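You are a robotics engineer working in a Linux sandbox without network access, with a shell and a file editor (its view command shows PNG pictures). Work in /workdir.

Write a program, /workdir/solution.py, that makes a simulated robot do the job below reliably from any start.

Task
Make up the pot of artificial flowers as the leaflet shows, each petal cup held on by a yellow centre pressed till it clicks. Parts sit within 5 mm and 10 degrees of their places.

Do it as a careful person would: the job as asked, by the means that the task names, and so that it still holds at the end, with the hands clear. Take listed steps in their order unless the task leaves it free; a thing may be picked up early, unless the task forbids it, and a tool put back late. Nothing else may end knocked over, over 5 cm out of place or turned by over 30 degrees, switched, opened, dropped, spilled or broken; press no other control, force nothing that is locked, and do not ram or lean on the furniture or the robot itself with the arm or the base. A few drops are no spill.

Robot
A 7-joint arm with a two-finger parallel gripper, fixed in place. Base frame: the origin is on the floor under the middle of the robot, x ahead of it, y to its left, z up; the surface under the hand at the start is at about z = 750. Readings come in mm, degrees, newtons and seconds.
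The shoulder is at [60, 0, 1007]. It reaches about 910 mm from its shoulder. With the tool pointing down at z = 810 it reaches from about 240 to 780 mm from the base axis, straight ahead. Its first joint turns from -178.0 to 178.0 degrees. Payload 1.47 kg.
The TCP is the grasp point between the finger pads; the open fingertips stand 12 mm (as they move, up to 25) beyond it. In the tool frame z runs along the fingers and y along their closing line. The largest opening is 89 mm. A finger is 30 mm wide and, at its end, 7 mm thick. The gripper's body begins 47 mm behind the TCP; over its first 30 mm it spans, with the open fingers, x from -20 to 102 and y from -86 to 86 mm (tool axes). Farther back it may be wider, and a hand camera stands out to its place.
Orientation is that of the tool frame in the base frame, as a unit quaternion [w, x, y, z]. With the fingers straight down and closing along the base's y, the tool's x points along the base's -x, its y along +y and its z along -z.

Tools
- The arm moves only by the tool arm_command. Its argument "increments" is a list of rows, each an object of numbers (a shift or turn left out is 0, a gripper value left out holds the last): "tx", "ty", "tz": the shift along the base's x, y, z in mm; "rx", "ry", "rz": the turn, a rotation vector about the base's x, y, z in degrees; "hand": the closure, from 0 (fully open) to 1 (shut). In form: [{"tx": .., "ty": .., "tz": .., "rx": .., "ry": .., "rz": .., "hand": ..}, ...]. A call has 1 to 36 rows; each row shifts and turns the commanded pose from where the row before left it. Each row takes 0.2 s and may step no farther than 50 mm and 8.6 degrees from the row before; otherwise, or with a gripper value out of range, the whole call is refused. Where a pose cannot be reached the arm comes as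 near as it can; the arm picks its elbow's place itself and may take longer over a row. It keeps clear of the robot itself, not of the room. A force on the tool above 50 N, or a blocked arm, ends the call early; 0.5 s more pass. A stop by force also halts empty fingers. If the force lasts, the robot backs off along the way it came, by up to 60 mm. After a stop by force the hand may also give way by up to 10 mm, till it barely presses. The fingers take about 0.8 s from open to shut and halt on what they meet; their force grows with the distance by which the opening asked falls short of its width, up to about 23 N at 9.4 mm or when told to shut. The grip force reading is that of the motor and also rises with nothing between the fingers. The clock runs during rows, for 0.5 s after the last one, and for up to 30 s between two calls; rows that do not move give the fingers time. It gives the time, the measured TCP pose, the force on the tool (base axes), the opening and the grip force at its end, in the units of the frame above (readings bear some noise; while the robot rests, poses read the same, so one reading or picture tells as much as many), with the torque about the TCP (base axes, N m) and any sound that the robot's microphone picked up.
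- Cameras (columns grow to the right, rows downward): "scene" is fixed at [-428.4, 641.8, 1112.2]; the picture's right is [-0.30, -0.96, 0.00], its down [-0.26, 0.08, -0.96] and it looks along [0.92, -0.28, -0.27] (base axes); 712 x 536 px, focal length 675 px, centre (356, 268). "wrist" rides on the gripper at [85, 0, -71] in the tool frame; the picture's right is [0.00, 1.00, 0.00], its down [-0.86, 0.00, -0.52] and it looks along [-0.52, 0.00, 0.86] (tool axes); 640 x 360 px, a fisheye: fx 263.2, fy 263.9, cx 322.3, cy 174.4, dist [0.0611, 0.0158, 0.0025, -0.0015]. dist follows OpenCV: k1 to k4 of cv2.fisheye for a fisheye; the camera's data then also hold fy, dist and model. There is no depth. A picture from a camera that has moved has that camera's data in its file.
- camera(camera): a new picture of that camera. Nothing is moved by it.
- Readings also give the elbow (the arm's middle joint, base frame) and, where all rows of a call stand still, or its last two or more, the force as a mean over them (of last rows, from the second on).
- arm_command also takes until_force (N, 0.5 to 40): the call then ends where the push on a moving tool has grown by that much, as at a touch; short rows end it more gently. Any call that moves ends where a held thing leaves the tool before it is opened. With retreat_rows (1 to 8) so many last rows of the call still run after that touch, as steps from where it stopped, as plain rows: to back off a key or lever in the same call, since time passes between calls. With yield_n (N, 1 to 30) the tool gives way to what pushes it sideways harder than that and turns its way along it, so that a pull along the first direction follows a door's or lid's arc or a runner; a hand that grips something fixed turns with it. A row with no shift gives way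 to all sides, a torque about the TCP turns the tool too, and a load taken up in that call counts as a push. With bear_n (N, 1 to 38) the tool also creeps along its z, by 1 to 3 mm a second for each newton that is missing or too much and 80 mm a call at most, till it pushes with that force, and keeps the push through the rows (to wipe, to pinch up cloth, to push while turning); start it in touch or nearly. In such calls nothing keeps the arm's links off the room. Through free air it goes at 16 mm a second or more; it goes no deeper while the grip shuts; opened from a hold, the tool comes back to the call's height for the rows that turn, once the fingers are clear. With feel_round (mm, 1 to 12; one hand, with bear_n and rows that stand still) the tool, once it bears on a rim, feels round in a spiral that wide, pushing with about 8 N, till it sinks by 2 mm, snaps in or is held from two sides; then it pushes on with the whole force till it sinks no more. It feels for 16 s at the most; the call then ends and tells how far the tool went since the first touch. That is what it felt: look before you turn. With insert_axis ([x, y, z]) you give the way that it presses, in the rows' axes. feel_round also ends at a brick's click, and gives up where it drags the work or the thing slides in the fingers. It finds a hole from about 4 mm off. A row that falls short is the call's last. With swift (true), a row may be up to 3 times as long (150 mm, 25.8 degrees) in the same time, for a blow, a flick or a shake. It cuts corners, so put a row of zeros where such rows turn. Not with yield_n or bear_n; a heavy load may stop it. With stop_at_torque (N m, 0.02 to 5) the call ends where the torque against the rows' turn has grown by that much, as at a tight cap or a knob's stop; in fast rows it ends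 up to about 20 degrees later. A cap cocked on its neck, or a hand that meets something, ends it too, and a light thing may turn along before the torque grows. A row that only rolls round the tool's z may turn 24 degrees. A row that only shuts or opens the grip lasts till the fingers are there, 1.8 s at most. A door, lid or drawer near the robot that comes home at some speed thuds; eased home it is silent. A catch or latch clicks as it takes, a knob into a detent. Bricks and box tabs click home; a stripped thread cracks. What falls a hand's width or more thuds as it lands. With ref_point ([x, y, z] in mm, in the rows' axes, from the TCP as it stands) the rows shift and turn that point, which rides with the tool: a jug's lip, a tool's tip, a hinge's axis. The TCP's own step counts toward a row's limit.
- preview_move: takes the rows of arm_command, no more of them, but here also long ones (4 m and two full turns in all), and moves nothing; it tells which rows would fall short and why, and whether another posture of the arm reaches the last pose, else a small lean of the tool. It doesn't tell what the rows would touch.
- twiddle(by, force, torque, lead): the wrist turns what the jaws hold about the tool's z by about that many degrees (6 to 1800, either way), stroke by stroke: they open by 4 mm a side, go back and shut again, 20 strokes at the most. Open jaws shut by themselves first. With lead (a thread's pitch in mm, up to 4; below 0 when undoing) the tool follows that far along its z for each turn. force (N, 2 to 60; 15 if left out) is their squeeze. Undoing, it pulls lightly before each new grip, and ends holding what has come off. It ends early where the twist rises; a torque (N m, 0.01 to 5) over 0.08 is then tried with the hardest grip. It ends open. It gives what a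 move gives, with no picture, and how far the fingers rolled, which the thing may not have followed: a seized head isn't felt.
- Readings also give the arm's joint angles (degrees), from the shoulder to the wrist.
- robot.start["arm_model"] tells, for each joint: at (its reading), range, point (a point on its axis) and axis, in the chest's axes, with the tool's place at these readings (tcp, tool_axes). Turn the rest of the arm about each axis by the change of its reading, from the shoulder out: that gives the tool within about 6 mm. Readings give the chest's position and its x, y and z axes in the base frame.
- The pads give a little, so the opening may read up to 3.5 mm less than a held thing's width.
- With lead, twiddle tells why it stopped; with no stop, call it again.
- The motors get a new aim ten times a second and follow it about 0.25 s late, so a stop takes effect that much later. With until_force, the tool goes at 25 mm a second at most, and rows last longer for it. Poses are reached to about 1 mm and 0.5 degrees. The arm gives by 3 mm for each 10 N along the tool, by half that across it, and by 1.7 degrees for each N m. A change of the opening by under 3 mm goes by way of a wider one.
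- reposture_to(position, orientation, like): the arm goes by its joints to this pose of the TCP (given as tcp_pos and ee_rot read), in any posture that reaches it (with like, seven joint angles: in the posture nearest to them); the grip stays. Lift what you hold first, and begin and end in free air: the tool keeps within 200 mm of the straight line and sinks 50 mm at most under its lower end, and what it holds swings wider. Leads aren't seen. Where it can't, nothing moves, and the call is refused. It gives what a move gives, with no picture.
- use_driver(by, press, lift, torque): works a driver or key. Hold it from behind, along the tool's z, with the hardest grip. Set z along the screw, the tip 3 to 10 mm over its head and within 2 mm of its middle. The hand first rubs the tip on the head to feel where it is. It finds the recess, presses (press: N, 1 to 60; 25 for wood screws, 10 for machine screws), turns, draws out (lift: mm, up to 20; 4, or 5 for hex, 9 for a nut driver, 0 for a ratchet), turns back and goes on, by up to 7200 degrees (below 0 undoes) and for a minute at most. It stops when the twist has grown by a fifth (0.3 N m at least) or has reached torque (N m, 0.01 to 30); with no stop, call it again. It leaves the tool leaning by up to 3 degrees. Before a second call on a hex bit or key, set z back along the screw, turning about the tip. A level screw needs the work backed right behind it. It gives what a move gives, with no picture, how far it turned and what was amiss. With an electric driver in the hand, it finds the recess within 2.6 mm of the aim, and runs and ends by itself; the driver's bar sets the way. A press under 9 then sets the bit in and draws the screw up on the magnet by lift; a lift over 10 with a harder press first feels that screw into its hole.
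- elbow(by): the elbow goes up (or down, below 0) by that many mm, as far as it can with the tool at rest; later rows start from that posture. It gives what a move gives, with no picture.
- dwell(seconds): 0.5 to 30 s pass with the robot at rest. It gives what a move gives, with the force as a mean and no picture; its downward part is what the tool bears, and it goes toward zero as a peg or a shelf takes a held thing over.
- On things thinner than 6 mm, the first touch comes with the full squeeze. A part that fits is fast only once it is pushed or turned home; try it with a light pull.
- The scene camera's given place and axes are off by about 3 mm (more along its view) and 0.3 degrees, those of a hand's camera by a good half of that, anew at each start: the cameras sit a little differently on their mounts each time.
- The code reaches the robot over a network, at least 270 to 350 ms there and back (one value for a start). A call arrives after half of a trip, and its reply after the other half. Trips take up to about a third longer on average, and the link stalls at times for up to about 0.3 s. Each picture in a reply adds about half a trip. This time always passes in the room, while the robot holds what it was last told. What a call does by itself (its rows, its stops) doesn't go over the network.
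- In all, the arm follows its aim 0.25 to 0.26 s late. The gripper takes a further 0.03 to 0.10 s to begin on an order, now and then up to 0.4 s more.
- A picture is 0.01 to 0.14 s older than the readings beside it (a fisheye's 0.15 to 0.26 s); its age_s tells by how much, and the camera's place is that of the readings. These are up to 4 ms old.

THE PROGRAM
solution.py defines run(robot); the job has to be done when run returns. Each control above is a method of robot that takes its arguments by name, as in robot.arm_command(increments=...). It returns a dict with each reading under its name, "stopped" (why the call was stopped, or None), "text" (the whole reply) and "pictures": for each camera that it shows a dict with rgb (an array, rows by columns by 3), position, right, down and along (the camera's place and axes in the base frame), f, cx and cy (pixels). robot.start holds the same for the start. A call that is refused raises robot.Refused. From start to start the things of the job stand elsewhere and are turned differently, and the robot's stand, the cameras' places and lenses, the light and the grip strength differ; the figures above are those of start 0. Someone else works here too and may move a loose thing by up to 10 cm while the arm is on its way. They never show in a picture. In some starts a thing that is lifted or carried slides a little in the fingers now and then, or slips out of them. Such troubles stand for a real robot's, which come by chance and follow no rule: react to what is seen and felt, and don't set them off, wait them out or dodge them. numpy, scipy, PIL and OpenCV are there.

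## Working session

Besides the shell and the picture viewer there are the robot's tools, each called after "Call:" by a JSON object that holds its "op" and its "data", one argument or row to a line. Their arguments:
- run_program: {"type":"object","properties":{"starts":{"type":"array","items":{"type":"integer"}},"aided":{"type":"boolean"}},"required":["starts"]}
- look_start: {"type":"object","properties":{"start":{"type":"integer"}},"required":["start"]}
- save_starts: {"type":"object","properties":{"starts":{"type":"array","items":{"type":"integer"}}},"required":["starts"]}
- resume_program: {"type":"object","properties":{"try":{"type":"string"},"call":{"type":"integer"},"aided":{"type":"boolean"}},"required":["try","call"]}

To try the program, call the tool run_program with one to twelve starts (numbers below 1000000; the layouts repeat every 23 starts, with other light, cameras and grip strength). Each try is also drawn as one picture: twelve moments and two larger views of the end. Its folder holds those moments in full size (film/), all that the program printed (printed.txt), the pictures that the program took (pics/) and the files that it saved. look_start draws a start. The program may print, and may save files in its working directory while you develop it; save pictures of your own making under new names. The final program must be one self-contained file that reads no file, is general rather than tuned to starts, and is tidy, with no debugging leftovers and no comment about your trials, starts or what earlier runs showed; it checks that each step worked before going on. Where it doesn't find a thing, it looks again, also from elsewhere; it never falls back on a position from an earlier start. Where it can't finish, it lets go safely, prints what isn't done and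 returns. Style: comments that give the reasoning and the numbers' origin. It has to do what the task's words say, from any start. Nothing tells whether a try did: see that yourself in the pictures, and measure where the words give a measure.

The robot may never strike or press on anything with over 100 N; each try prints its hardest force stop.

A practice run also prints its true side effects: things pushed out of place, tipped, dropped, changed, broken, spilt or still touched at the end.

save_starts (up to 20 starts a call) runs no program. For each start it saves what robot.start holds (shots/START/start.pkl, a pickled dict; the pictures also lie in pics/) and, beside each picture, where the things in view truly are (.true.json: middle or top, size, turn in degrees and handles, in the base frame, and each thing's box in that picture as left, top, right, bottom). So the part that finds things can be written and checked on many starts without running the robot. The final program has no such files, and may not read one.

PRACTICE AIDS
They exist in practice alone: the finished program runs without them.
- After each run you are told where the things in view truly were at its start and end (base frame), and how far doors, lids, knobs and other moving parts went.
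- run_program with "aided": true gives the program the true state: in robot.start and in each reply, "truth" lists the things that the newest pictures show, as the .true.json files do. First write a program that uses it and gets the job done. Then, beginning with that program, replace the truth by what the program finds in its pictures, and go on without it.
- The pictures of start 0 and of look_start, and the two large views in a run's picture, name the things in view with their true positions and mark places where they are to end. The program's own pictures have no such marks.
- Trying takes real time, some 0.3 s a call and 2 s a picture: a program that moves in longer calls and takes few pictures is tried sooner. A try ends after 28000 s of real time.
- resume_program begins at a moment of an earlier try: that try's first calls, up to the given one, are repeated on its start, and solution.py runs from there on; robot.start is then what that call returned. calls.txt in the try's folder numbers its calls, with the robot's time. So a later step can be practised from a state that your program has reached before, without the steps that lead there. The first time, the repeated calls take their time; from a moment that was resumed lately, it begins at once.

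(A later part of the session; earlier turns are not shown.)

View /workdir/runs/020_start7/film.png

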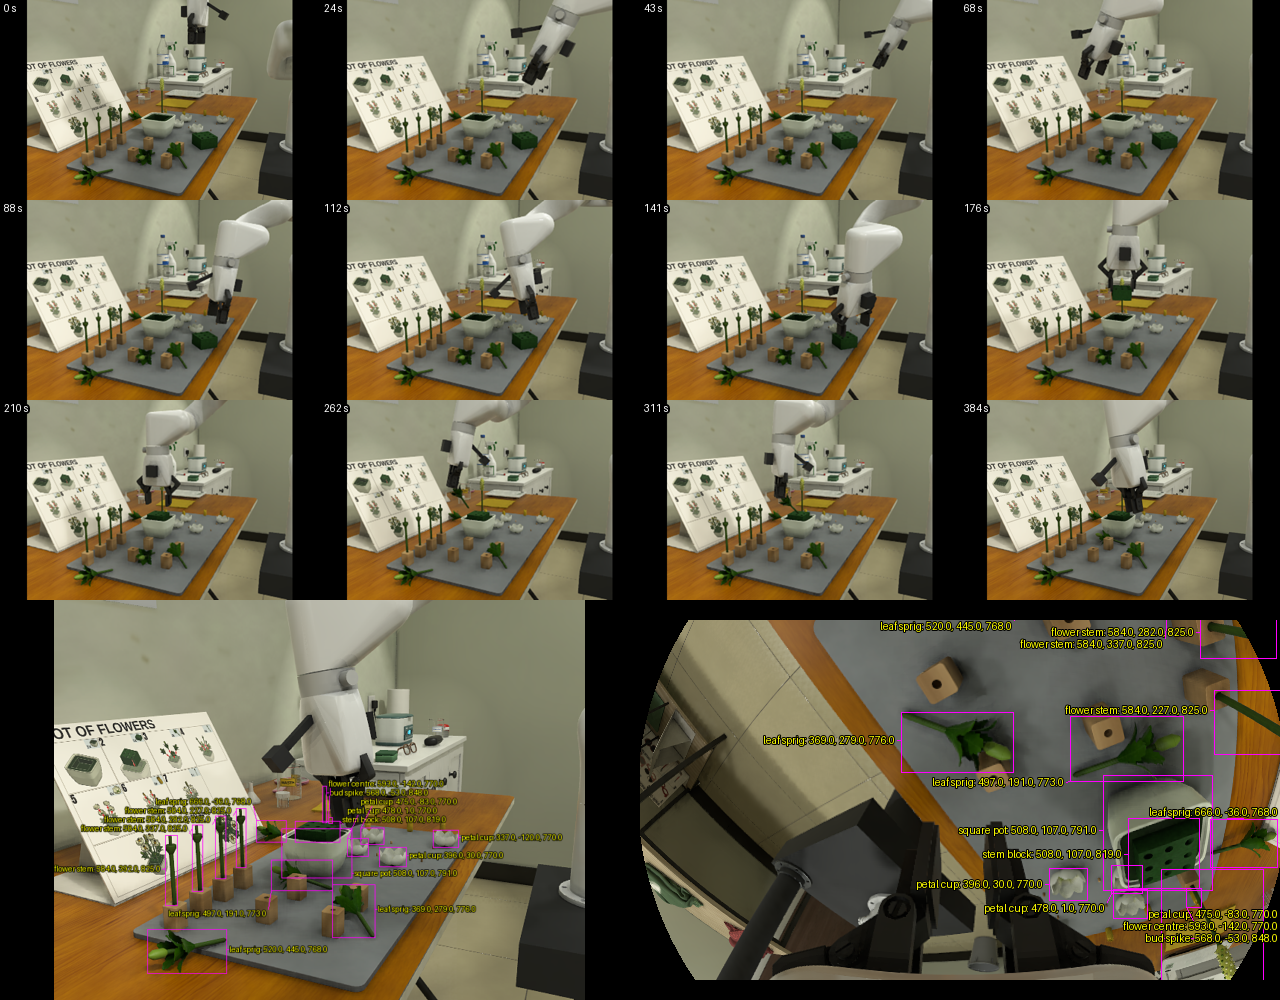

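```bash
cd /workdir && ls && wc -l src/*.py && cat src/a_geom.py src/b_picture.py
```

```text
__pycache__
build.py
core.py
dev_tail.py
lib0.py
lib1.py
pics
runs
shots
solution.py
src
start0
t1.py
t_col.py
t_dim.py
t_find.py
t_fk.py
t_prof.py
t_stats.py
t_v.py
tl.py
tools_truth.py
v
  131 src/a_geom.py
  111 src/b_picture.py
  290 src/c_parts.py
   92 src/d_fit.py
  185 src/e_find.py
  209 src/f_arm.py
  333 src/g_worker.py
  238 src/h_job.py
 1589 total
"""Makes up the pot of artificial flowers in the order of the leaflet.

The leaflet's steps: the stem block into the pot, four leaf sprigs into the corner holes, four flower stems into the
edge holes, a petal cup on each stem, a yellow centre on each cup, and the bud spike into the middle hole.

Every part goes the same way: find it from above, fit its outline in close pictures, choose a grasp that is clear both
where it lies and where it goes, measure it again in the fingers, push it home by feel, let go and look at the result.
Lengths are in mm, angles in degrees, forces in N.
"""
import cv2
import numpy as np
from scipy import ndimage
from scipy.optimize import least_squares
from scipy.spatial import cKDTree
from scipy.spatial.transform import Rotation

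cv2.setNumThreads(1)
log = lambda *a: None  #dev

# ---------------------------------------------------------------------------------------------------------- geometry

UP = np.array([0.0, 0.0, 1.0])
EAST = np.array([1.0, 0.0, 0.0])


def unit(v):
    v = np.asarray(v, float)
    return v / (np.linalg.norm(v, axis=-1, keepdims=True) + 1e-12)


def length(v):
    return np.linalg.norm(v, axis=-1)


def sin(deg):
    return np.sin(np.radians(deg))


def cos(deg):
    return np.cos(np.radians(deg))


def wrap(deg, period=360.0):
    return (deg + period / 2) % period - period / 2


def heading(deg):
    """The level unit vector(s) at that angle from the base's x."""
    deg = np.asarray(deg, float)
    return np.stack([cos(deg), sin(deg), 0 * deg], -1)


def bearing(v):
    return np.degrees(np.arctan2(v[..., 1], v[..., 0]))


def angle(a, b):
    return np.degrees(np.arccos(np.clip(np.sum(unit(a) * unit(b), -1), -1, 1)))


def leaning(tilt, toward):
    """The unit vector that leans from upright by `tilt` toward the bearing `toward`."""
    tilt = np.asarray(tilt, float)[..., None]
    return UP * cos(tilt) + heading(toward) * sin(tilt)


def turn(vector):
    """Rotation matrix of a rotation vector."""
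    return Rotation.from_rotvec(np.radians(vector)).as_matrix()


def turn_vector(matrix):
    return np.degrees(Rotation.from_matrix(matrix).as_rotvec())


def swing(a, b):
    """The smallest rotation that takes direction a to direction b."""
    return turn(unit(np.cross(a, b)) * angle(a, b))


def frame(z, x=None):
    """Axes (as columns) with that z, and x as near to the given one as may be."""
    z = unit(z)
    if x is None:
        x = np.where(np.abs(z[..., :1]) < 0.9, EAST, UP)
    x = unit(x - z * np.sum(x * z, -1, keepdims=True))
    z = np.broadcast_to(z, x.shape)
    return np.stack([x, np.cross(z, x), z], -1)


class Pose:
    """A place and axes. A round part's pose has its origin at the foot and z along it; `a * b` chains poses."""

    def __init__(self, p, R=None):
        self.p = np.array(p, float)
        self.R = np.eye(3) if R is None else np.array(R, float)

    def __mul__(self, other):
        return Pose(self.p + self.R @ other.p, self.R @ other.R)

    def inverse(self):
        return Pose(-self.R.T @ self.p, self.R.T)

    def to_world(self, points):
        return np.asarray(points, float) @ self.R.T + self.p

    def to_local(self, points):
        return (np.asarray(points, float) - self.p) @ self.R

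    def moved(self, shift):
        return Pose(self.p + shift, self.R)

    def along(self, s):
        return self.p + self.z * s

    @property
    def z(self):
        return self.R[:, 2]

    @property
    def yaw(self):
        return bearing(self.R[:, 0])


def flat_pose(p, yaw):
    return Pose(p, turn(UP * yaw))


def ramp(value, zero, one):
    """0 at `zero`, 1 at `one`, straight between and level beyond."""
    return np.clip((value - zero) / (one - zero), 0, 1)


# ---------------------------------------------------------------------------------------------------------- the hand

FULL_OPENING = 88.9
CAMERA_AT = np.array([85.0, 0.0, -71.0])        # in the tool frame, from the robot's description
CAMERA_PITCH = 31.1                             # its view leans this far from the tool's z, toward the fingers


def tip_reach(opening):
    """How far the fingertips stand beyond the TCP: they swing on 55 mm links, from 12 (open) to 25 (shut)."""
    return np.sqrt(55.0 ** 2 - (opening / 2 - 9.0) ** 2) - 30.0


def hand_boxes(opening):
    """The half of the hand at y >= 0, as boxes [low corner, high corner] in the tool frame. Pad, finger, knuckle and
    links are as the hand's camera shows them; body, camera and wrist as the scene camera does."""
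    y, z = opening / 2, tip_reach(opening)
    return np.array([
        [[-16, y, z - 48], [16, y + 7, z]],
        [[-9, y + 7, z - 48], [9, y + 14, z - 11]],
        [[-13, y + 5, z - 55], [13, y + 20, z - 41]],
        [[-10, y, z - 70], [10, y + 34, z - 52]],
        [[-10, 0, z - 90], [10, y + 48, z - 63]],
        [[-27, 0, -77], [27, 53, -47]],
        [[-38, 0, -150], [38, 53, -70]],
        [[-58, 0, -125], [-33, 30, -84]],
        [[72, 0, -108], [114, 18, -62]],
        [[36, 0, -138], [100, 12, -95]],
        [[-50, 0, -330], [50, 50, -150]]], float)


def box_corners(boxes):
    """The corners of each box and of its mirror image across the closing plane: (2 x boxes, 8, 3)."""
    high = np.array(list(np.ndindex(2, 2, 2)), bool)
    corners = np.where(high, boxes[:, None, 1], boxes[:, None, 0])
    return np.concatenate([corners, corners * [1, -1, 1]])


# ---------------------------------------------------------------------------------------------------------- pictures

GREEN, LIME, YELLOW, TAN, PALE, DARK, BARE = range(7)


def band(value, low, high, soft):
    return ramp(value, low - soft, low + soft) * ramp(value, high + soft, high - soft)


class Picture:
    """A picture of the hand's fisheye camera, as soft maps (0 to 255) of the colours that tell the things apart."""

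    def __init__(self, data, tool, opening, white, mount):
        self.rgb = data["rgb"]
        self.tool = tool
        self.given = Pose(data["position"], np.array([data["right"], data["down"], data["along"]]).T)
        self.camera = self.given * mount
        self.focal = np.array([data["f"], data["fy"]], np.float32)
        self.middle = np.array([data["cx"], data["cy"]], np.float32)
        self.dist = [float(k) for k in data["dist"]]
        self.size = np.array(self.rgb.shape[1::-1], np.float32)
        self.shown = self.clear_of_hand(opening)
        self.classify(white)

    def classify(self, white):
        """With the grey mat as white, ln(red/green) and ln(blue/green) are about the same in any light: foliage
        (-0.3 and less, -0.7), buds and cup discs (-0.15, -0.8), the spike's head (0, -0.9), centres (0.2, -1.3),
        holders (0.25, -0.4), petals (0, -0.15), the table (0.5, below -0.65)."""
        logs = np.log(cv2.GaussianBlur(self.rgb.astype(np.float32), (0, 0), 0.6) / np.float32(white) + 3)
        red, blue = logs[..., 0] - logs[..., 1], logs[..., 2] - logs[..., 1]
        maps = [ramp(red, -0.02, -0.24) * ramp(blue, -0.05, -0.3),
                band(red, -0.27, 0.09, 0.05) * ramp(blue, -0.25, -0.65),
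                band(red, 0.09, 0.34, 0.07) * ramp(blue, -0.35, -1.0),
                band(red, 0.13, 0.38, 0.06) * band(blue, -0.65, -0.18, 0.1),
                band(red, -0.1, 0.1, 0.04) * band(blue, -0.5, -0.055, 0.035),
                1 - logs[..., 1] / 6,
                ramp(blue, -0.7, -0.3)]
        self.maps = (np.concatenate(maps) * 255).astype(np.uint8)

    def clear_of_hand(self, opening):
        """Which pixels show the room: not the fingers, the gripper's body (the last 25 rows) or the lens's rim."""
        rows, columns = self.rgb.shape[:2]
        shown = np.zeros((rows, columns), np.uint8)
        cv2.circle(shown, (int(self.middle[0]), int(self.middle[1])), int(1.17 * self.focal[0]), 1, -1)
        shown[-25:] = 0
        for corners in box_corners(hand_boxes(opening)[:5]):
            outline = cv2.convexHull(self.project(self.tool.to_world(corners)))
            cv2.fillConvexPoly(shown, np.round(outline).astype(np.int32), 0)
        return cv2.erode(shown, np.ones((3, 3), np.uint8), borderValue=0).astype(bool)

    def pixels(self, local):
        """Where points, given in the camera's frame, fall in the picture (OpenCV's fisheye model)."""
        local = local.astype(np.float32)
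        radius = np.hypot(local[..., 0], local[..., 1]) + 1e-6
        off = np.arctan2(radius, local[..., 2])
        square = np.minimum(off * off, 2.0)
        k1, k2, k3, k4 = self.dist
        scale = off * (1 + square * (k1 + square * (k2 + square * (k3 + square * k4)))) / radius
        return local[..., :2] * scale[..., None] * self.focal + self.middle

    def project(self, points):
        return self.pixels(self.camera.to_local(points))

    def shows(self, points):
        at = np.clip(self.project(points) + 0.5, 0, self.size - 1).astype(int)
        return self.shown[at[..., 1], at[..., 0]]

    def read(self, colour, pixels):
        """The maps' values (0 to 1) at a table of pixels; `colour` is one map's number, or one for each column."""
        at = np.clip(pixels, 0, self.size - 1)
        at[..., 1] += colour * self.size[1]
        return cv2.remap(self.maps, at, None, cv2.INTER_LINEAR) * np.float32(1 / 255)
```

```bash
cd /workdir && cat src/c_parts.py src/d_fit.py
```

```text
# ---------------------------------------------------------------------------------------------------------- the things

TABLE_Z = 750.0
MAT_Z = 758.0


class Edges:
    """An outline as pairs of points, one just inside and one just outside. A pair scores 1 where its colour is at the
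    inner point alone; the logarithmic DARK map scores that for a step of about 1 to 2 in brightness."""

    def __init__(self, inner, outer, colour, weight):
        self.inner, self.outer = inner, outer
        self.colour = np.broadcast_to(colour, len(inner))
        self.weight = np.broadcast_to(weight, len(inner))

    @staticmethod
    def across(points, normals, slack, colour, weight=1.0):
        return Edges(points - normals * slack, points + normals * slack, colour, weight)

    @staticmethod
    def joined(parts):
        return Edges(*(np.concatenate([getattr(part, name) for part in parts])
                       for name in ("inner", "outer", "colour", "weight")))

    def only(self, keep):
        return Edges(self.inner[keep], self.outer[keep], self.colour[keep], self.weight[keep])


def ring_edges(middle, radius, slack, colour, weight=1.0, count=12):
    out = heading(np.arange(count) * 360 / count)
    return Edges(middle + out * max(radius - slack, 0), middle + out * (radius + slack), colour, weight)


def square_sides(half, span, count):
    """Points along the four sides of a square, within `span` of each side's middle, and their outward normals."""
    out = np.repeat(heading([0, 90, 180, 270]), count, 0)
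    along = np.tile(np.linspace(-span, span, count), 4)[:, None]
    return out * half + np.cross(UP, out) * along, out


def box_balls(half, height, step=6.0):
    """Small balls (x, y, z, radius) over the sides and top of a square box."""
    across = np.linspace(1 - half, half - 1, int(2 * half / step) + 2)
    grid = np.stack(np.meshgrid(across, across, np.linspace(1, height - 1, int(height / step) + 2)), -1).reshape(-1, 3)
    skin = grid[(np.abs(grid[:, :2]).max(1) > half - 1.1) | (grid[:, 2] > height - 1.1)]
    return np.c_[skin, np.ones(len(skin))]


def shell_balls(profile, ball, step=5.0):
    """Balls of one size that line a solid of revolution, given as (height, radius) pairs."""
    heights, radii = np.array(profile, float).T
    balls = []
    for s in np.linspace(heights[0] + ball / 2, heights[-1] - ball / 2, int(np.ptp(heights) / step) + 2):
        radius = np.interp(s, heights, radii)
        count = int(2 * np.pi * (radius - ball) / step) + 1 if radius > ball else 1
        points = heading(np.arange(count) * 360 / count) * max(radius - ball, 0) + UP * s
        balls.append(np.c_[points, np.full(count, min(ball, radius))])
    return np.concatenate(balls)


class Kind:
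    """What a kind of thing looks like (`edges`) and the room it takes (`balls`). All sizes were measured in close
    pictures of the hand's camera. `middle` is the height of the point that a fit turns it about."""
    round = False
    symmetry = 90.0

    def __init__(self, name, height, middle, balls):
        self.name, self.height, self.middle, self.balls = name, height, middle, balls


class Rod(Kind):
    """A round part made of convex pieces: (colour, weight, profile as (height, radius) pairs)."""
    round = True

    def __init__(self, name, middle, pieces):
        self.pieces = [(colour, weight, np.array(profile, float)) for colour, weight, profile in pieces]
        balls = np.concatenate([shell_balls(profile, 3.0, 4.0) for _, _, profile in self.pieces])
        super().__init__(name, self.pieces[-1][2][-1, 0], middle, balls)

    def radius(self, heights):
        return np.max([np.interp(heights, *profile.T, left=0, right=0) for _, _, profile in self.pieces], 0)

    def edges(self, eye, slack):
        """The silhouette from `eye`, which lies in the part's x-z plane."""
        parts = []
        for colour, weight, profile in self.pieces:
            low, high = profile[0, 0], profile[-1, 0]
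            heights = np.linspace(low + 2, high - 2, int((high - low) / 6) + 2)
            radii = np.interp(heights, *profile.T)[:, None]
            for side in heading([90, 270]):
                axis = heights[:, None] * UP
                parts.append(Edges(axis + side * np.maximum(radii - slack, 0), axis + side * (radii + slack),
                                   colour, weight))
            # At the two ends, the outline is the piece's farthest point in each direction across the view.
            view = unit(UP * (low + high) / 2 - eye)
            around = np.array([-60, -30, 0, 30, 60, 120, 150, 180, 210, 240.0])[:, None]
            normals = cos(around) * np.cross(view, heading(90)) + sin(around) * heading(90)
            level = normals * [1, 1, 0]
            far = profile[np.argmax(normals[:, 2:] * profile[:, 0] + length(level)[:, None] * profile[:, 1], 1)]
            parts.append(Edges.across(far[:, :1] * UP + unit(level) * far[:, 1:], normals, slack, colour, weight))
        edges = Edges.joined(parts)
        return edges.only(~self.covers(edges.outer, eye))

    def covers(self, points, eye):
        """Whether the part itself lies on the line of sight to each point."""
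        heights = np.arange(0, self.height + 0.1, 1.0)
        sight = (points - eye)[:, None]
        hits = eye + sight * ((heights - eye[2]) / (sight[..., 2] + 1e-6))[..., None]
        return (length(hits[..., :2]) < self.radius(heights)).any(1)


class Sprig(Rod):
    LEAVES = np.array([[46, 4], [58, 11], [72, 20], [86, 25.0]])

    def __init__(self):
        super().__init__("leaf sprig", 66.0, [(GREEN, 1.0, [(0, 1.3), (3, 2.9), (46, 2.9)]),
                                              (LIME, 1.0, [(84, 4.5), (89, 6), (98, 6), (105, 2.5)])])
        self.core = self.balls
        self.balls = np.concatenate([self.core, shell_balls(self.LEAVES, 4.0, 7.0)])

    def edges(self, eye, slack):
        """The leaves have no steady outline: they count as green near the axis and nothing green well beyond it."""
        heights = np.tile(np.arange(54, 80, 6.0), 2)[:, None]
        sides = np.repeat(heading([90, 270]), len(heights) // 2, 0) * np.interp(heights, *self.LEAVES.T)
        leaves = Edges(heights * UP + 0.35 * sides, heights * UP + sides + unit(sides) * 9, GREEN, 0.7)
        solid = super().edges(eye, slack)
        return Edges.joined([solid.only(np.abs(solid.outer[:, 2] - 66) > 22), leaves])


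class Cup(Kind):
    round = True
    FLOOR, DISC, HOLE = 6.0, 8.5, 2.25          # height of the green disc inside the cup, its radius, its hole's
    WALL = np.array([[0, 9], [4, 17], [10, 22], [18, 24.5], [24, 24.0]])

    def __init__(self):
        super().__init__("petal cup", 24.0, self.FLOOR, shell_balls(self.WALL, 2.5))

    def edges(self, eye, slack):
        floor = Edges.joined([ring_edges(UP * self.FLOOR, self.DISC, slack, LIME, count=24),
                              ring_edges(UP * self.FLOOR, self.HOLE, min(slack, 2), DARK)])
        # The near petals hide what is seen through the wall below their notches, at a height of 17 mm.
        sight = unit(eye - floor.outer)
        crossing = floor.outer + sight * (17 - self.FLOOR) / np.maximum(sight[:, 2:], 0.05)
        return Edges.joined([floor.only(length(crossing[:, :2]) < 22), self.outside(eye, slack)])

    def outside(self, eye, slack):
        """The silhouette of the wall, which its six petals make wavy by about 2 mm."""
        view = unit(UP * 12 - eye)
        around = np.arange(0, 360, 15.0)[:, None]
        normals = cos(around) * np.cross(view, heading(90)) + sin(around) * heading(90)
        level = normals * [1, 1, 0]
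        wall = np.minimum(self.WALL, [21, 23.5])
        far = wall[np.argmax(normals[:, 2:] * wall[:, 0] + length(level)[:, None] * wall[:, 1], 1)]
        return Edges.across(far[:, :1] * UP + unit(level) * far[:, 1:], normals, slack + 1.5, PALE, 0.7)


class Flower(Kind):
    """A stem with a cup on it: the cup's floor and wall, the pin above the floor, and the shaft well below."""
    round = True

    def __init__(self):
        super().__init__("flower", STEM.height, CUP_SEAT + Cup.FLOOR, STEM.balls)

    def edges(self, eye, slack):
        cup, stem = CUP.edges(eye - UP * CUP_SEAT, slack), STEM.edges(eye, slack)
        cup = cup.only(cup.colour != DARK)
        pin = stem.only(stem.inner[:, 2] > self.middle + 1)
        sight = unit(eye - stem.inner)
        beside_cup = length((stem.inner + sight * (self.height - stem.inner[:, 2:]) / sight[:, 2:])[:, :2]) > 30
        return Edges.joined([Edges(cup.inner + UP * CUP_SEAT, cup.outer + UP * CUP_SEAT, cup.colour, cup.weight),
                             Edges(pin.inner, pin.outer, DARK, pin.weight), stem.only(beside_cup)])


class Box(Kind):
    def __init__(self, name, half, height, colour):
        super().__init__(name, height, height, box_balls(half, height))
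        self.half, self.colour = half, colour

    def edges(self, eye, slack):
        """A side's lower edge bounds the box where that side is seen, else its upper edge does."""
        points, out = square_sides(self.half, 0.75 * self.half, 6)
        hidden = (out @ eye < self.half)[:, None]
        return Edges.across(points + UP * self.height * hidden, out, slack, self.colour)


class Block(Box):
    PITCH, BORE, DEPTH = 20.0, 3.95, 28.0
    CORNERS = [(1, 1), (-1, 1), (-1, -1), (1, -1)]
    SIDES = [(1, 0), (0, 1), (-1, 0), (0, -1)]
    MIDDLE = [(0, 0)]

    def __init__(self):
        super().__init__("stem block", 29.0, 34.0, GREEN)

    def hole(self, key):
        """A hole's mouth and axis in the block's frame. As in the leaflet, the corner holes lean outward by 30 degrees
        and the side holes by 15."""
        mouth = np.array([key[0] * self.PITCH, key[1] * self.PITCH, self.height])
        return Pose(mouth, frame(leaning(15.0 * (abs(key[0]) + abs(key[1])), bearing(mouth))))

    def holes(self, slack, keys=None):
        parts = []
        for key in self.CORNERS + self.SIDES + self.MIDDLE if keys is None else keys:
            hole = self.hole(key)
            rim = hole.to_world(heading(np.arange(0, 360, 36.0)) * self.BORE)
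            rim -= hole.z * (rim[:, 2:] - self.height) / hole.z[2]
            parts.append(Edges.across(rim, unit(rim - hole.p), min(slack, 3.5), DARK))
        return parts

    def edges(self, eye, slack):
        return Edges.joined([super().edges(eye, slack)] + self.holes(slack))


class Pot(Box):
    INSERT, INSERT_TOP, POCKET_FLOOR = 40.8, 60.0, 44.0

    def __init__(self):
        super().__init__("pot", 49.0, 66.0, PALE)
        rounded = length(np.maximum(np.abs(self.balls[:, :2]) - 33, 0)) < 18
        self.balls = self.balls[rounded & (np.abs(self.balls[:, :2]).max(1) > 30)]

    def edges(self, eye, slack):
        """The green insert in its white rim. From a slant the near rim, 3 mm farther out, hides the insert's edge."""
        points, out = square_sides(self.INSERT, 28, 10)
        behind_rim = (out @ eye - self.INSERT > 0.5 * (eye[2] - self.INSERT_TOP))[:, None]
        points = points + UP * self.INSERT_TOP + (out * 3 + UP * (self.height - self.INSERT_TOP)) * behind_rim
        return Edges.across(points, out, slack, GREEN)


class Sheet(Kind):
    """A rectangle that stands out from the wooden table; its x runs away from the robot."""

    def __init__(self, name, corners, sides):
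        super().__init__(name, 0.0, 0.0, np.zeros((0, 4)))
        self.corners, self.sides = np.array(corners, float), sides

    def edges(self, eye, slack):
        parts = []
        for side, count in self.sides:
            a, b = self.corners[side], self.corners[(side + 1) % 4]
            points = a + (b - a) * np.linspace(0.06, 0.94, count)[:, None]
            parts.append(Edges.across(points, unit((a + b) / 2 - self.corners.mean(0)), slack, BARE))
        return Edges.joined(parts)


SHAFT = [(0, 1.3), (3, 2.85)]
STEM = Rod("flower stem", 110.0, [(GREEN, 1.0, SHAFT + [(100, 2.85)]),
                                  (GREEN, 1.5, [(100.5, 3.2), (109, 7), (113, 7)]),
                                  (GREEN, 1.5, [(113, 2), (124.5, 2), (126, 1.1)])])
SPIKE = Rod("bud spike", 147.0, [(GREEN, 1.0, SHAFT + [(121, 2.85)]),
                                 (LIME, 1.0, [(121, 3), (127, 8), (162, 8), (172, 2.5)])])
CENTRE = Rod("flower centre", 12.0, [(YELLOW, 1.0, [(0, 6.1), (22, 6.1), (25, 4.5)])])
CUP_SEAT = 111.0                                # height of a cup's underside on its stem
CENTRE_SEAT = CUP_SEAT + Cup.FLOOR
SPRIG, CUP, FLOWER, BLOCK, POT = Sprig(), Cup(), Flower(), Block(), Pot()
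HOLDER = Box("holder", 12.0, 32.0, TAN)
HOLDER_FLOOR = 4.0                              # a stem's foot stands this high in its holder
MAT_HALF = np.array([166.0, 321.0])
MAT = Sheet("mat", np.c_[MAT_HALF * [[-1, -1], [1, -1], [1, 1], [-1, 1]], np.zeros(4)],
            [(0, 10), (1, 20), (2, 10), (3, 20)])
LEAFLET_HALF, LEAFLET_LEAN, LEAFLET_SLOPE = 212.0, 26.0, 300.0
LEAFLET = Sheet("leaflet", [[0, -LEAFLET_HALF, 0], leaning(LEAFLET_LEAN, 0) * 60 + [0, -LEAFLET_HALF, 0],
                            leaning(LEAFLET_LEAN, 0) * 60 + [0, LEAFLET_HALF, 0], [0, LEAFLET_HALF, 0]],
                [(0, 5), (2, 5), (3, 30)])


class Thing:
    """One thing of the job. `sunk` is the length from its foot that a holder or a hole hides; `home` its place in the
    finished pot, once it is there."""

    def __init__(self, kind, pose, score=1.0, sunk=0.0):
        self.kind, self.pose, self.score, self.sunk = kind, pose, score, sunk
        self.home = None

    @property
    def middle(self):
        return self.pose.along(self.kind.middle)

    @property
    def tilt(self):
        return angle(self.pose.z, UP)

    def edges(self, eye, slack):
        edges = self.kind.edges(eye, slack)
        return edges.only(edges.inner[:, 2] > self.sunk + 2) if self.sunk else edges

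    def balls(self):
        return np.c_[self.pose.to_world(self.kind.balls[:, :3]), self.kind.balls[:, 3]]


# ---------------------------------------------------------------------------------------------------------- fitting

RANDOM = np.random.default_rng(0)


def climb(score, start, spread, rounds, count):
    """Cross-entropy search: draw candidates, keep the best sixth, draw the next ones like those."""
    mean, cover = start, spread
    for _ in range(rounds):
        drawn = mean + RANDOM.standard_normal((count, len(mean))) @ np.linalg.cholesky(cover).T
        drawn[0] = mean
        best = drawn[np.argsort(-score(drawn))[:count // 6]]
        mean = best.mean(0)
        cover = 0.75 * np.atleast_2d(np.cov(best.T)) + 0.25 * cover + 1e-8 * np.eye(len(mean))
    return mean, cover


class Outline:
    """A thing's edges as some pictures should show them, ready to score many poses near the present one. `slack` is the
    half width of the edges in pixels."""

    def __init__(self, thing, pictures, slack):
        self.round, self.views = thing.kind.round, []
        for picture in pictures:
            eye = picture.camera.p
            pose = Pose(thing.pose.p, frame(thing.pose.z, eye - thing.pose.p)) if self.round else thing.pose
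            edges = thing.edges(pose.to_local(eye), slack * length(eye - thing.middle) / picture.focal[0])
            keep = picture.shows(pose.to_world(edges.inner)) & picture.shows(pose.to_world(edges.outer))
            if keep.sum() > 0.25 * len(keep):
                self.views.append((picture, edges.only(keep)))
        self.weight = sum(edges.weight.sum() for _, edges in self.views)

    def score(self, places, axes, cameras=None):
        """The share (up to 1) of the outline that the pictures bear out, for each pose."""
        total = np.zeros(len(places))
        for number, (picture, edges) in enumerate(self.views):
            at, look = cameras[number] if cameras else (picture.camera.p, picture.camera.R)
            turned = frame(axes[..., 2], at - places) if self.round else axes
            seen = np.swapaxes(turned, -1, -2) @ look
            origin = (places - at)[:, None] @ look
            inner, outer = (picture.read(edges.colour, picture.pixels(points @ seen + origin))
                            for points in (edges.inner, edges.outer))
            step = inner - outer
            total += np.where(edges.colour == DARK, np.tanh(step * 10), step) @ edges.weight
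        return total / max(self.weight, 1.0)


def shifts(size, axes=np.eye(3)):
    return np.c_[np.atleast_2d(axes) * size, 0 * np.atleast_2d(axes)]


def turns(size, axes=np.eye(3)):
    return np.c_[0 * np.atleast_2d(axes), np.atleast_2d(axes) * size]


def level_moves(shift, yaw):
    return np.r_[shifts(shift, np.eye(3)[:2]), turns(yaw, UP)]


def free_moves(thing, shift, tilt):
    return np.r_[shifts(shift), turns(tilt, thing.pose.R.T[:2])]


def fit(thing, pictures, moves, pivot=None, slacks=(4.0, 2.0, 1.0), pull=0.003):
    """Moves the thing to where its outline suits the pictures best, and returns that score. Each row of `moves` is one
    way that it may be off (a shift and a turn about `pivot`), of about the size expected. A slight `pull` toward the
    present pose settles what the pictures leave open."""
    start = thing.pose
    pivot = thing.middle if pivot is None else pivot

    def poses(amounts):
        steps = amounts @ moves
        turned = turn(steps[:, 3:])
        return pivot + steps[:, :3] + turned @ (start.p - pivot), turned @ start.R

    mean, cover = np.zeros(len(moves)), np.eye(len(moves))
    for slack in slacks:
        outline = Outline(thing, pictures, slack)
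        if not outline.views:
            break
        mean, cover = climb(lambda amounts: outline.score(*poses(amounts)) - pull * (amounts ** 2).sum(1),
                            mean, cover, 5, 40 + 16 * len(moves))
        cover = cover * 2
        thing.pose = Pose(*(each[0] for each in poses(mean[None])))
    thing.score = match(thing, pictures)
    return thing.score


def match(thing, pictures, slack=2.0):
    return Outline(thing, pictures, slack).score(thing.pose.p[None], thing.pose.R[None])[0]
```

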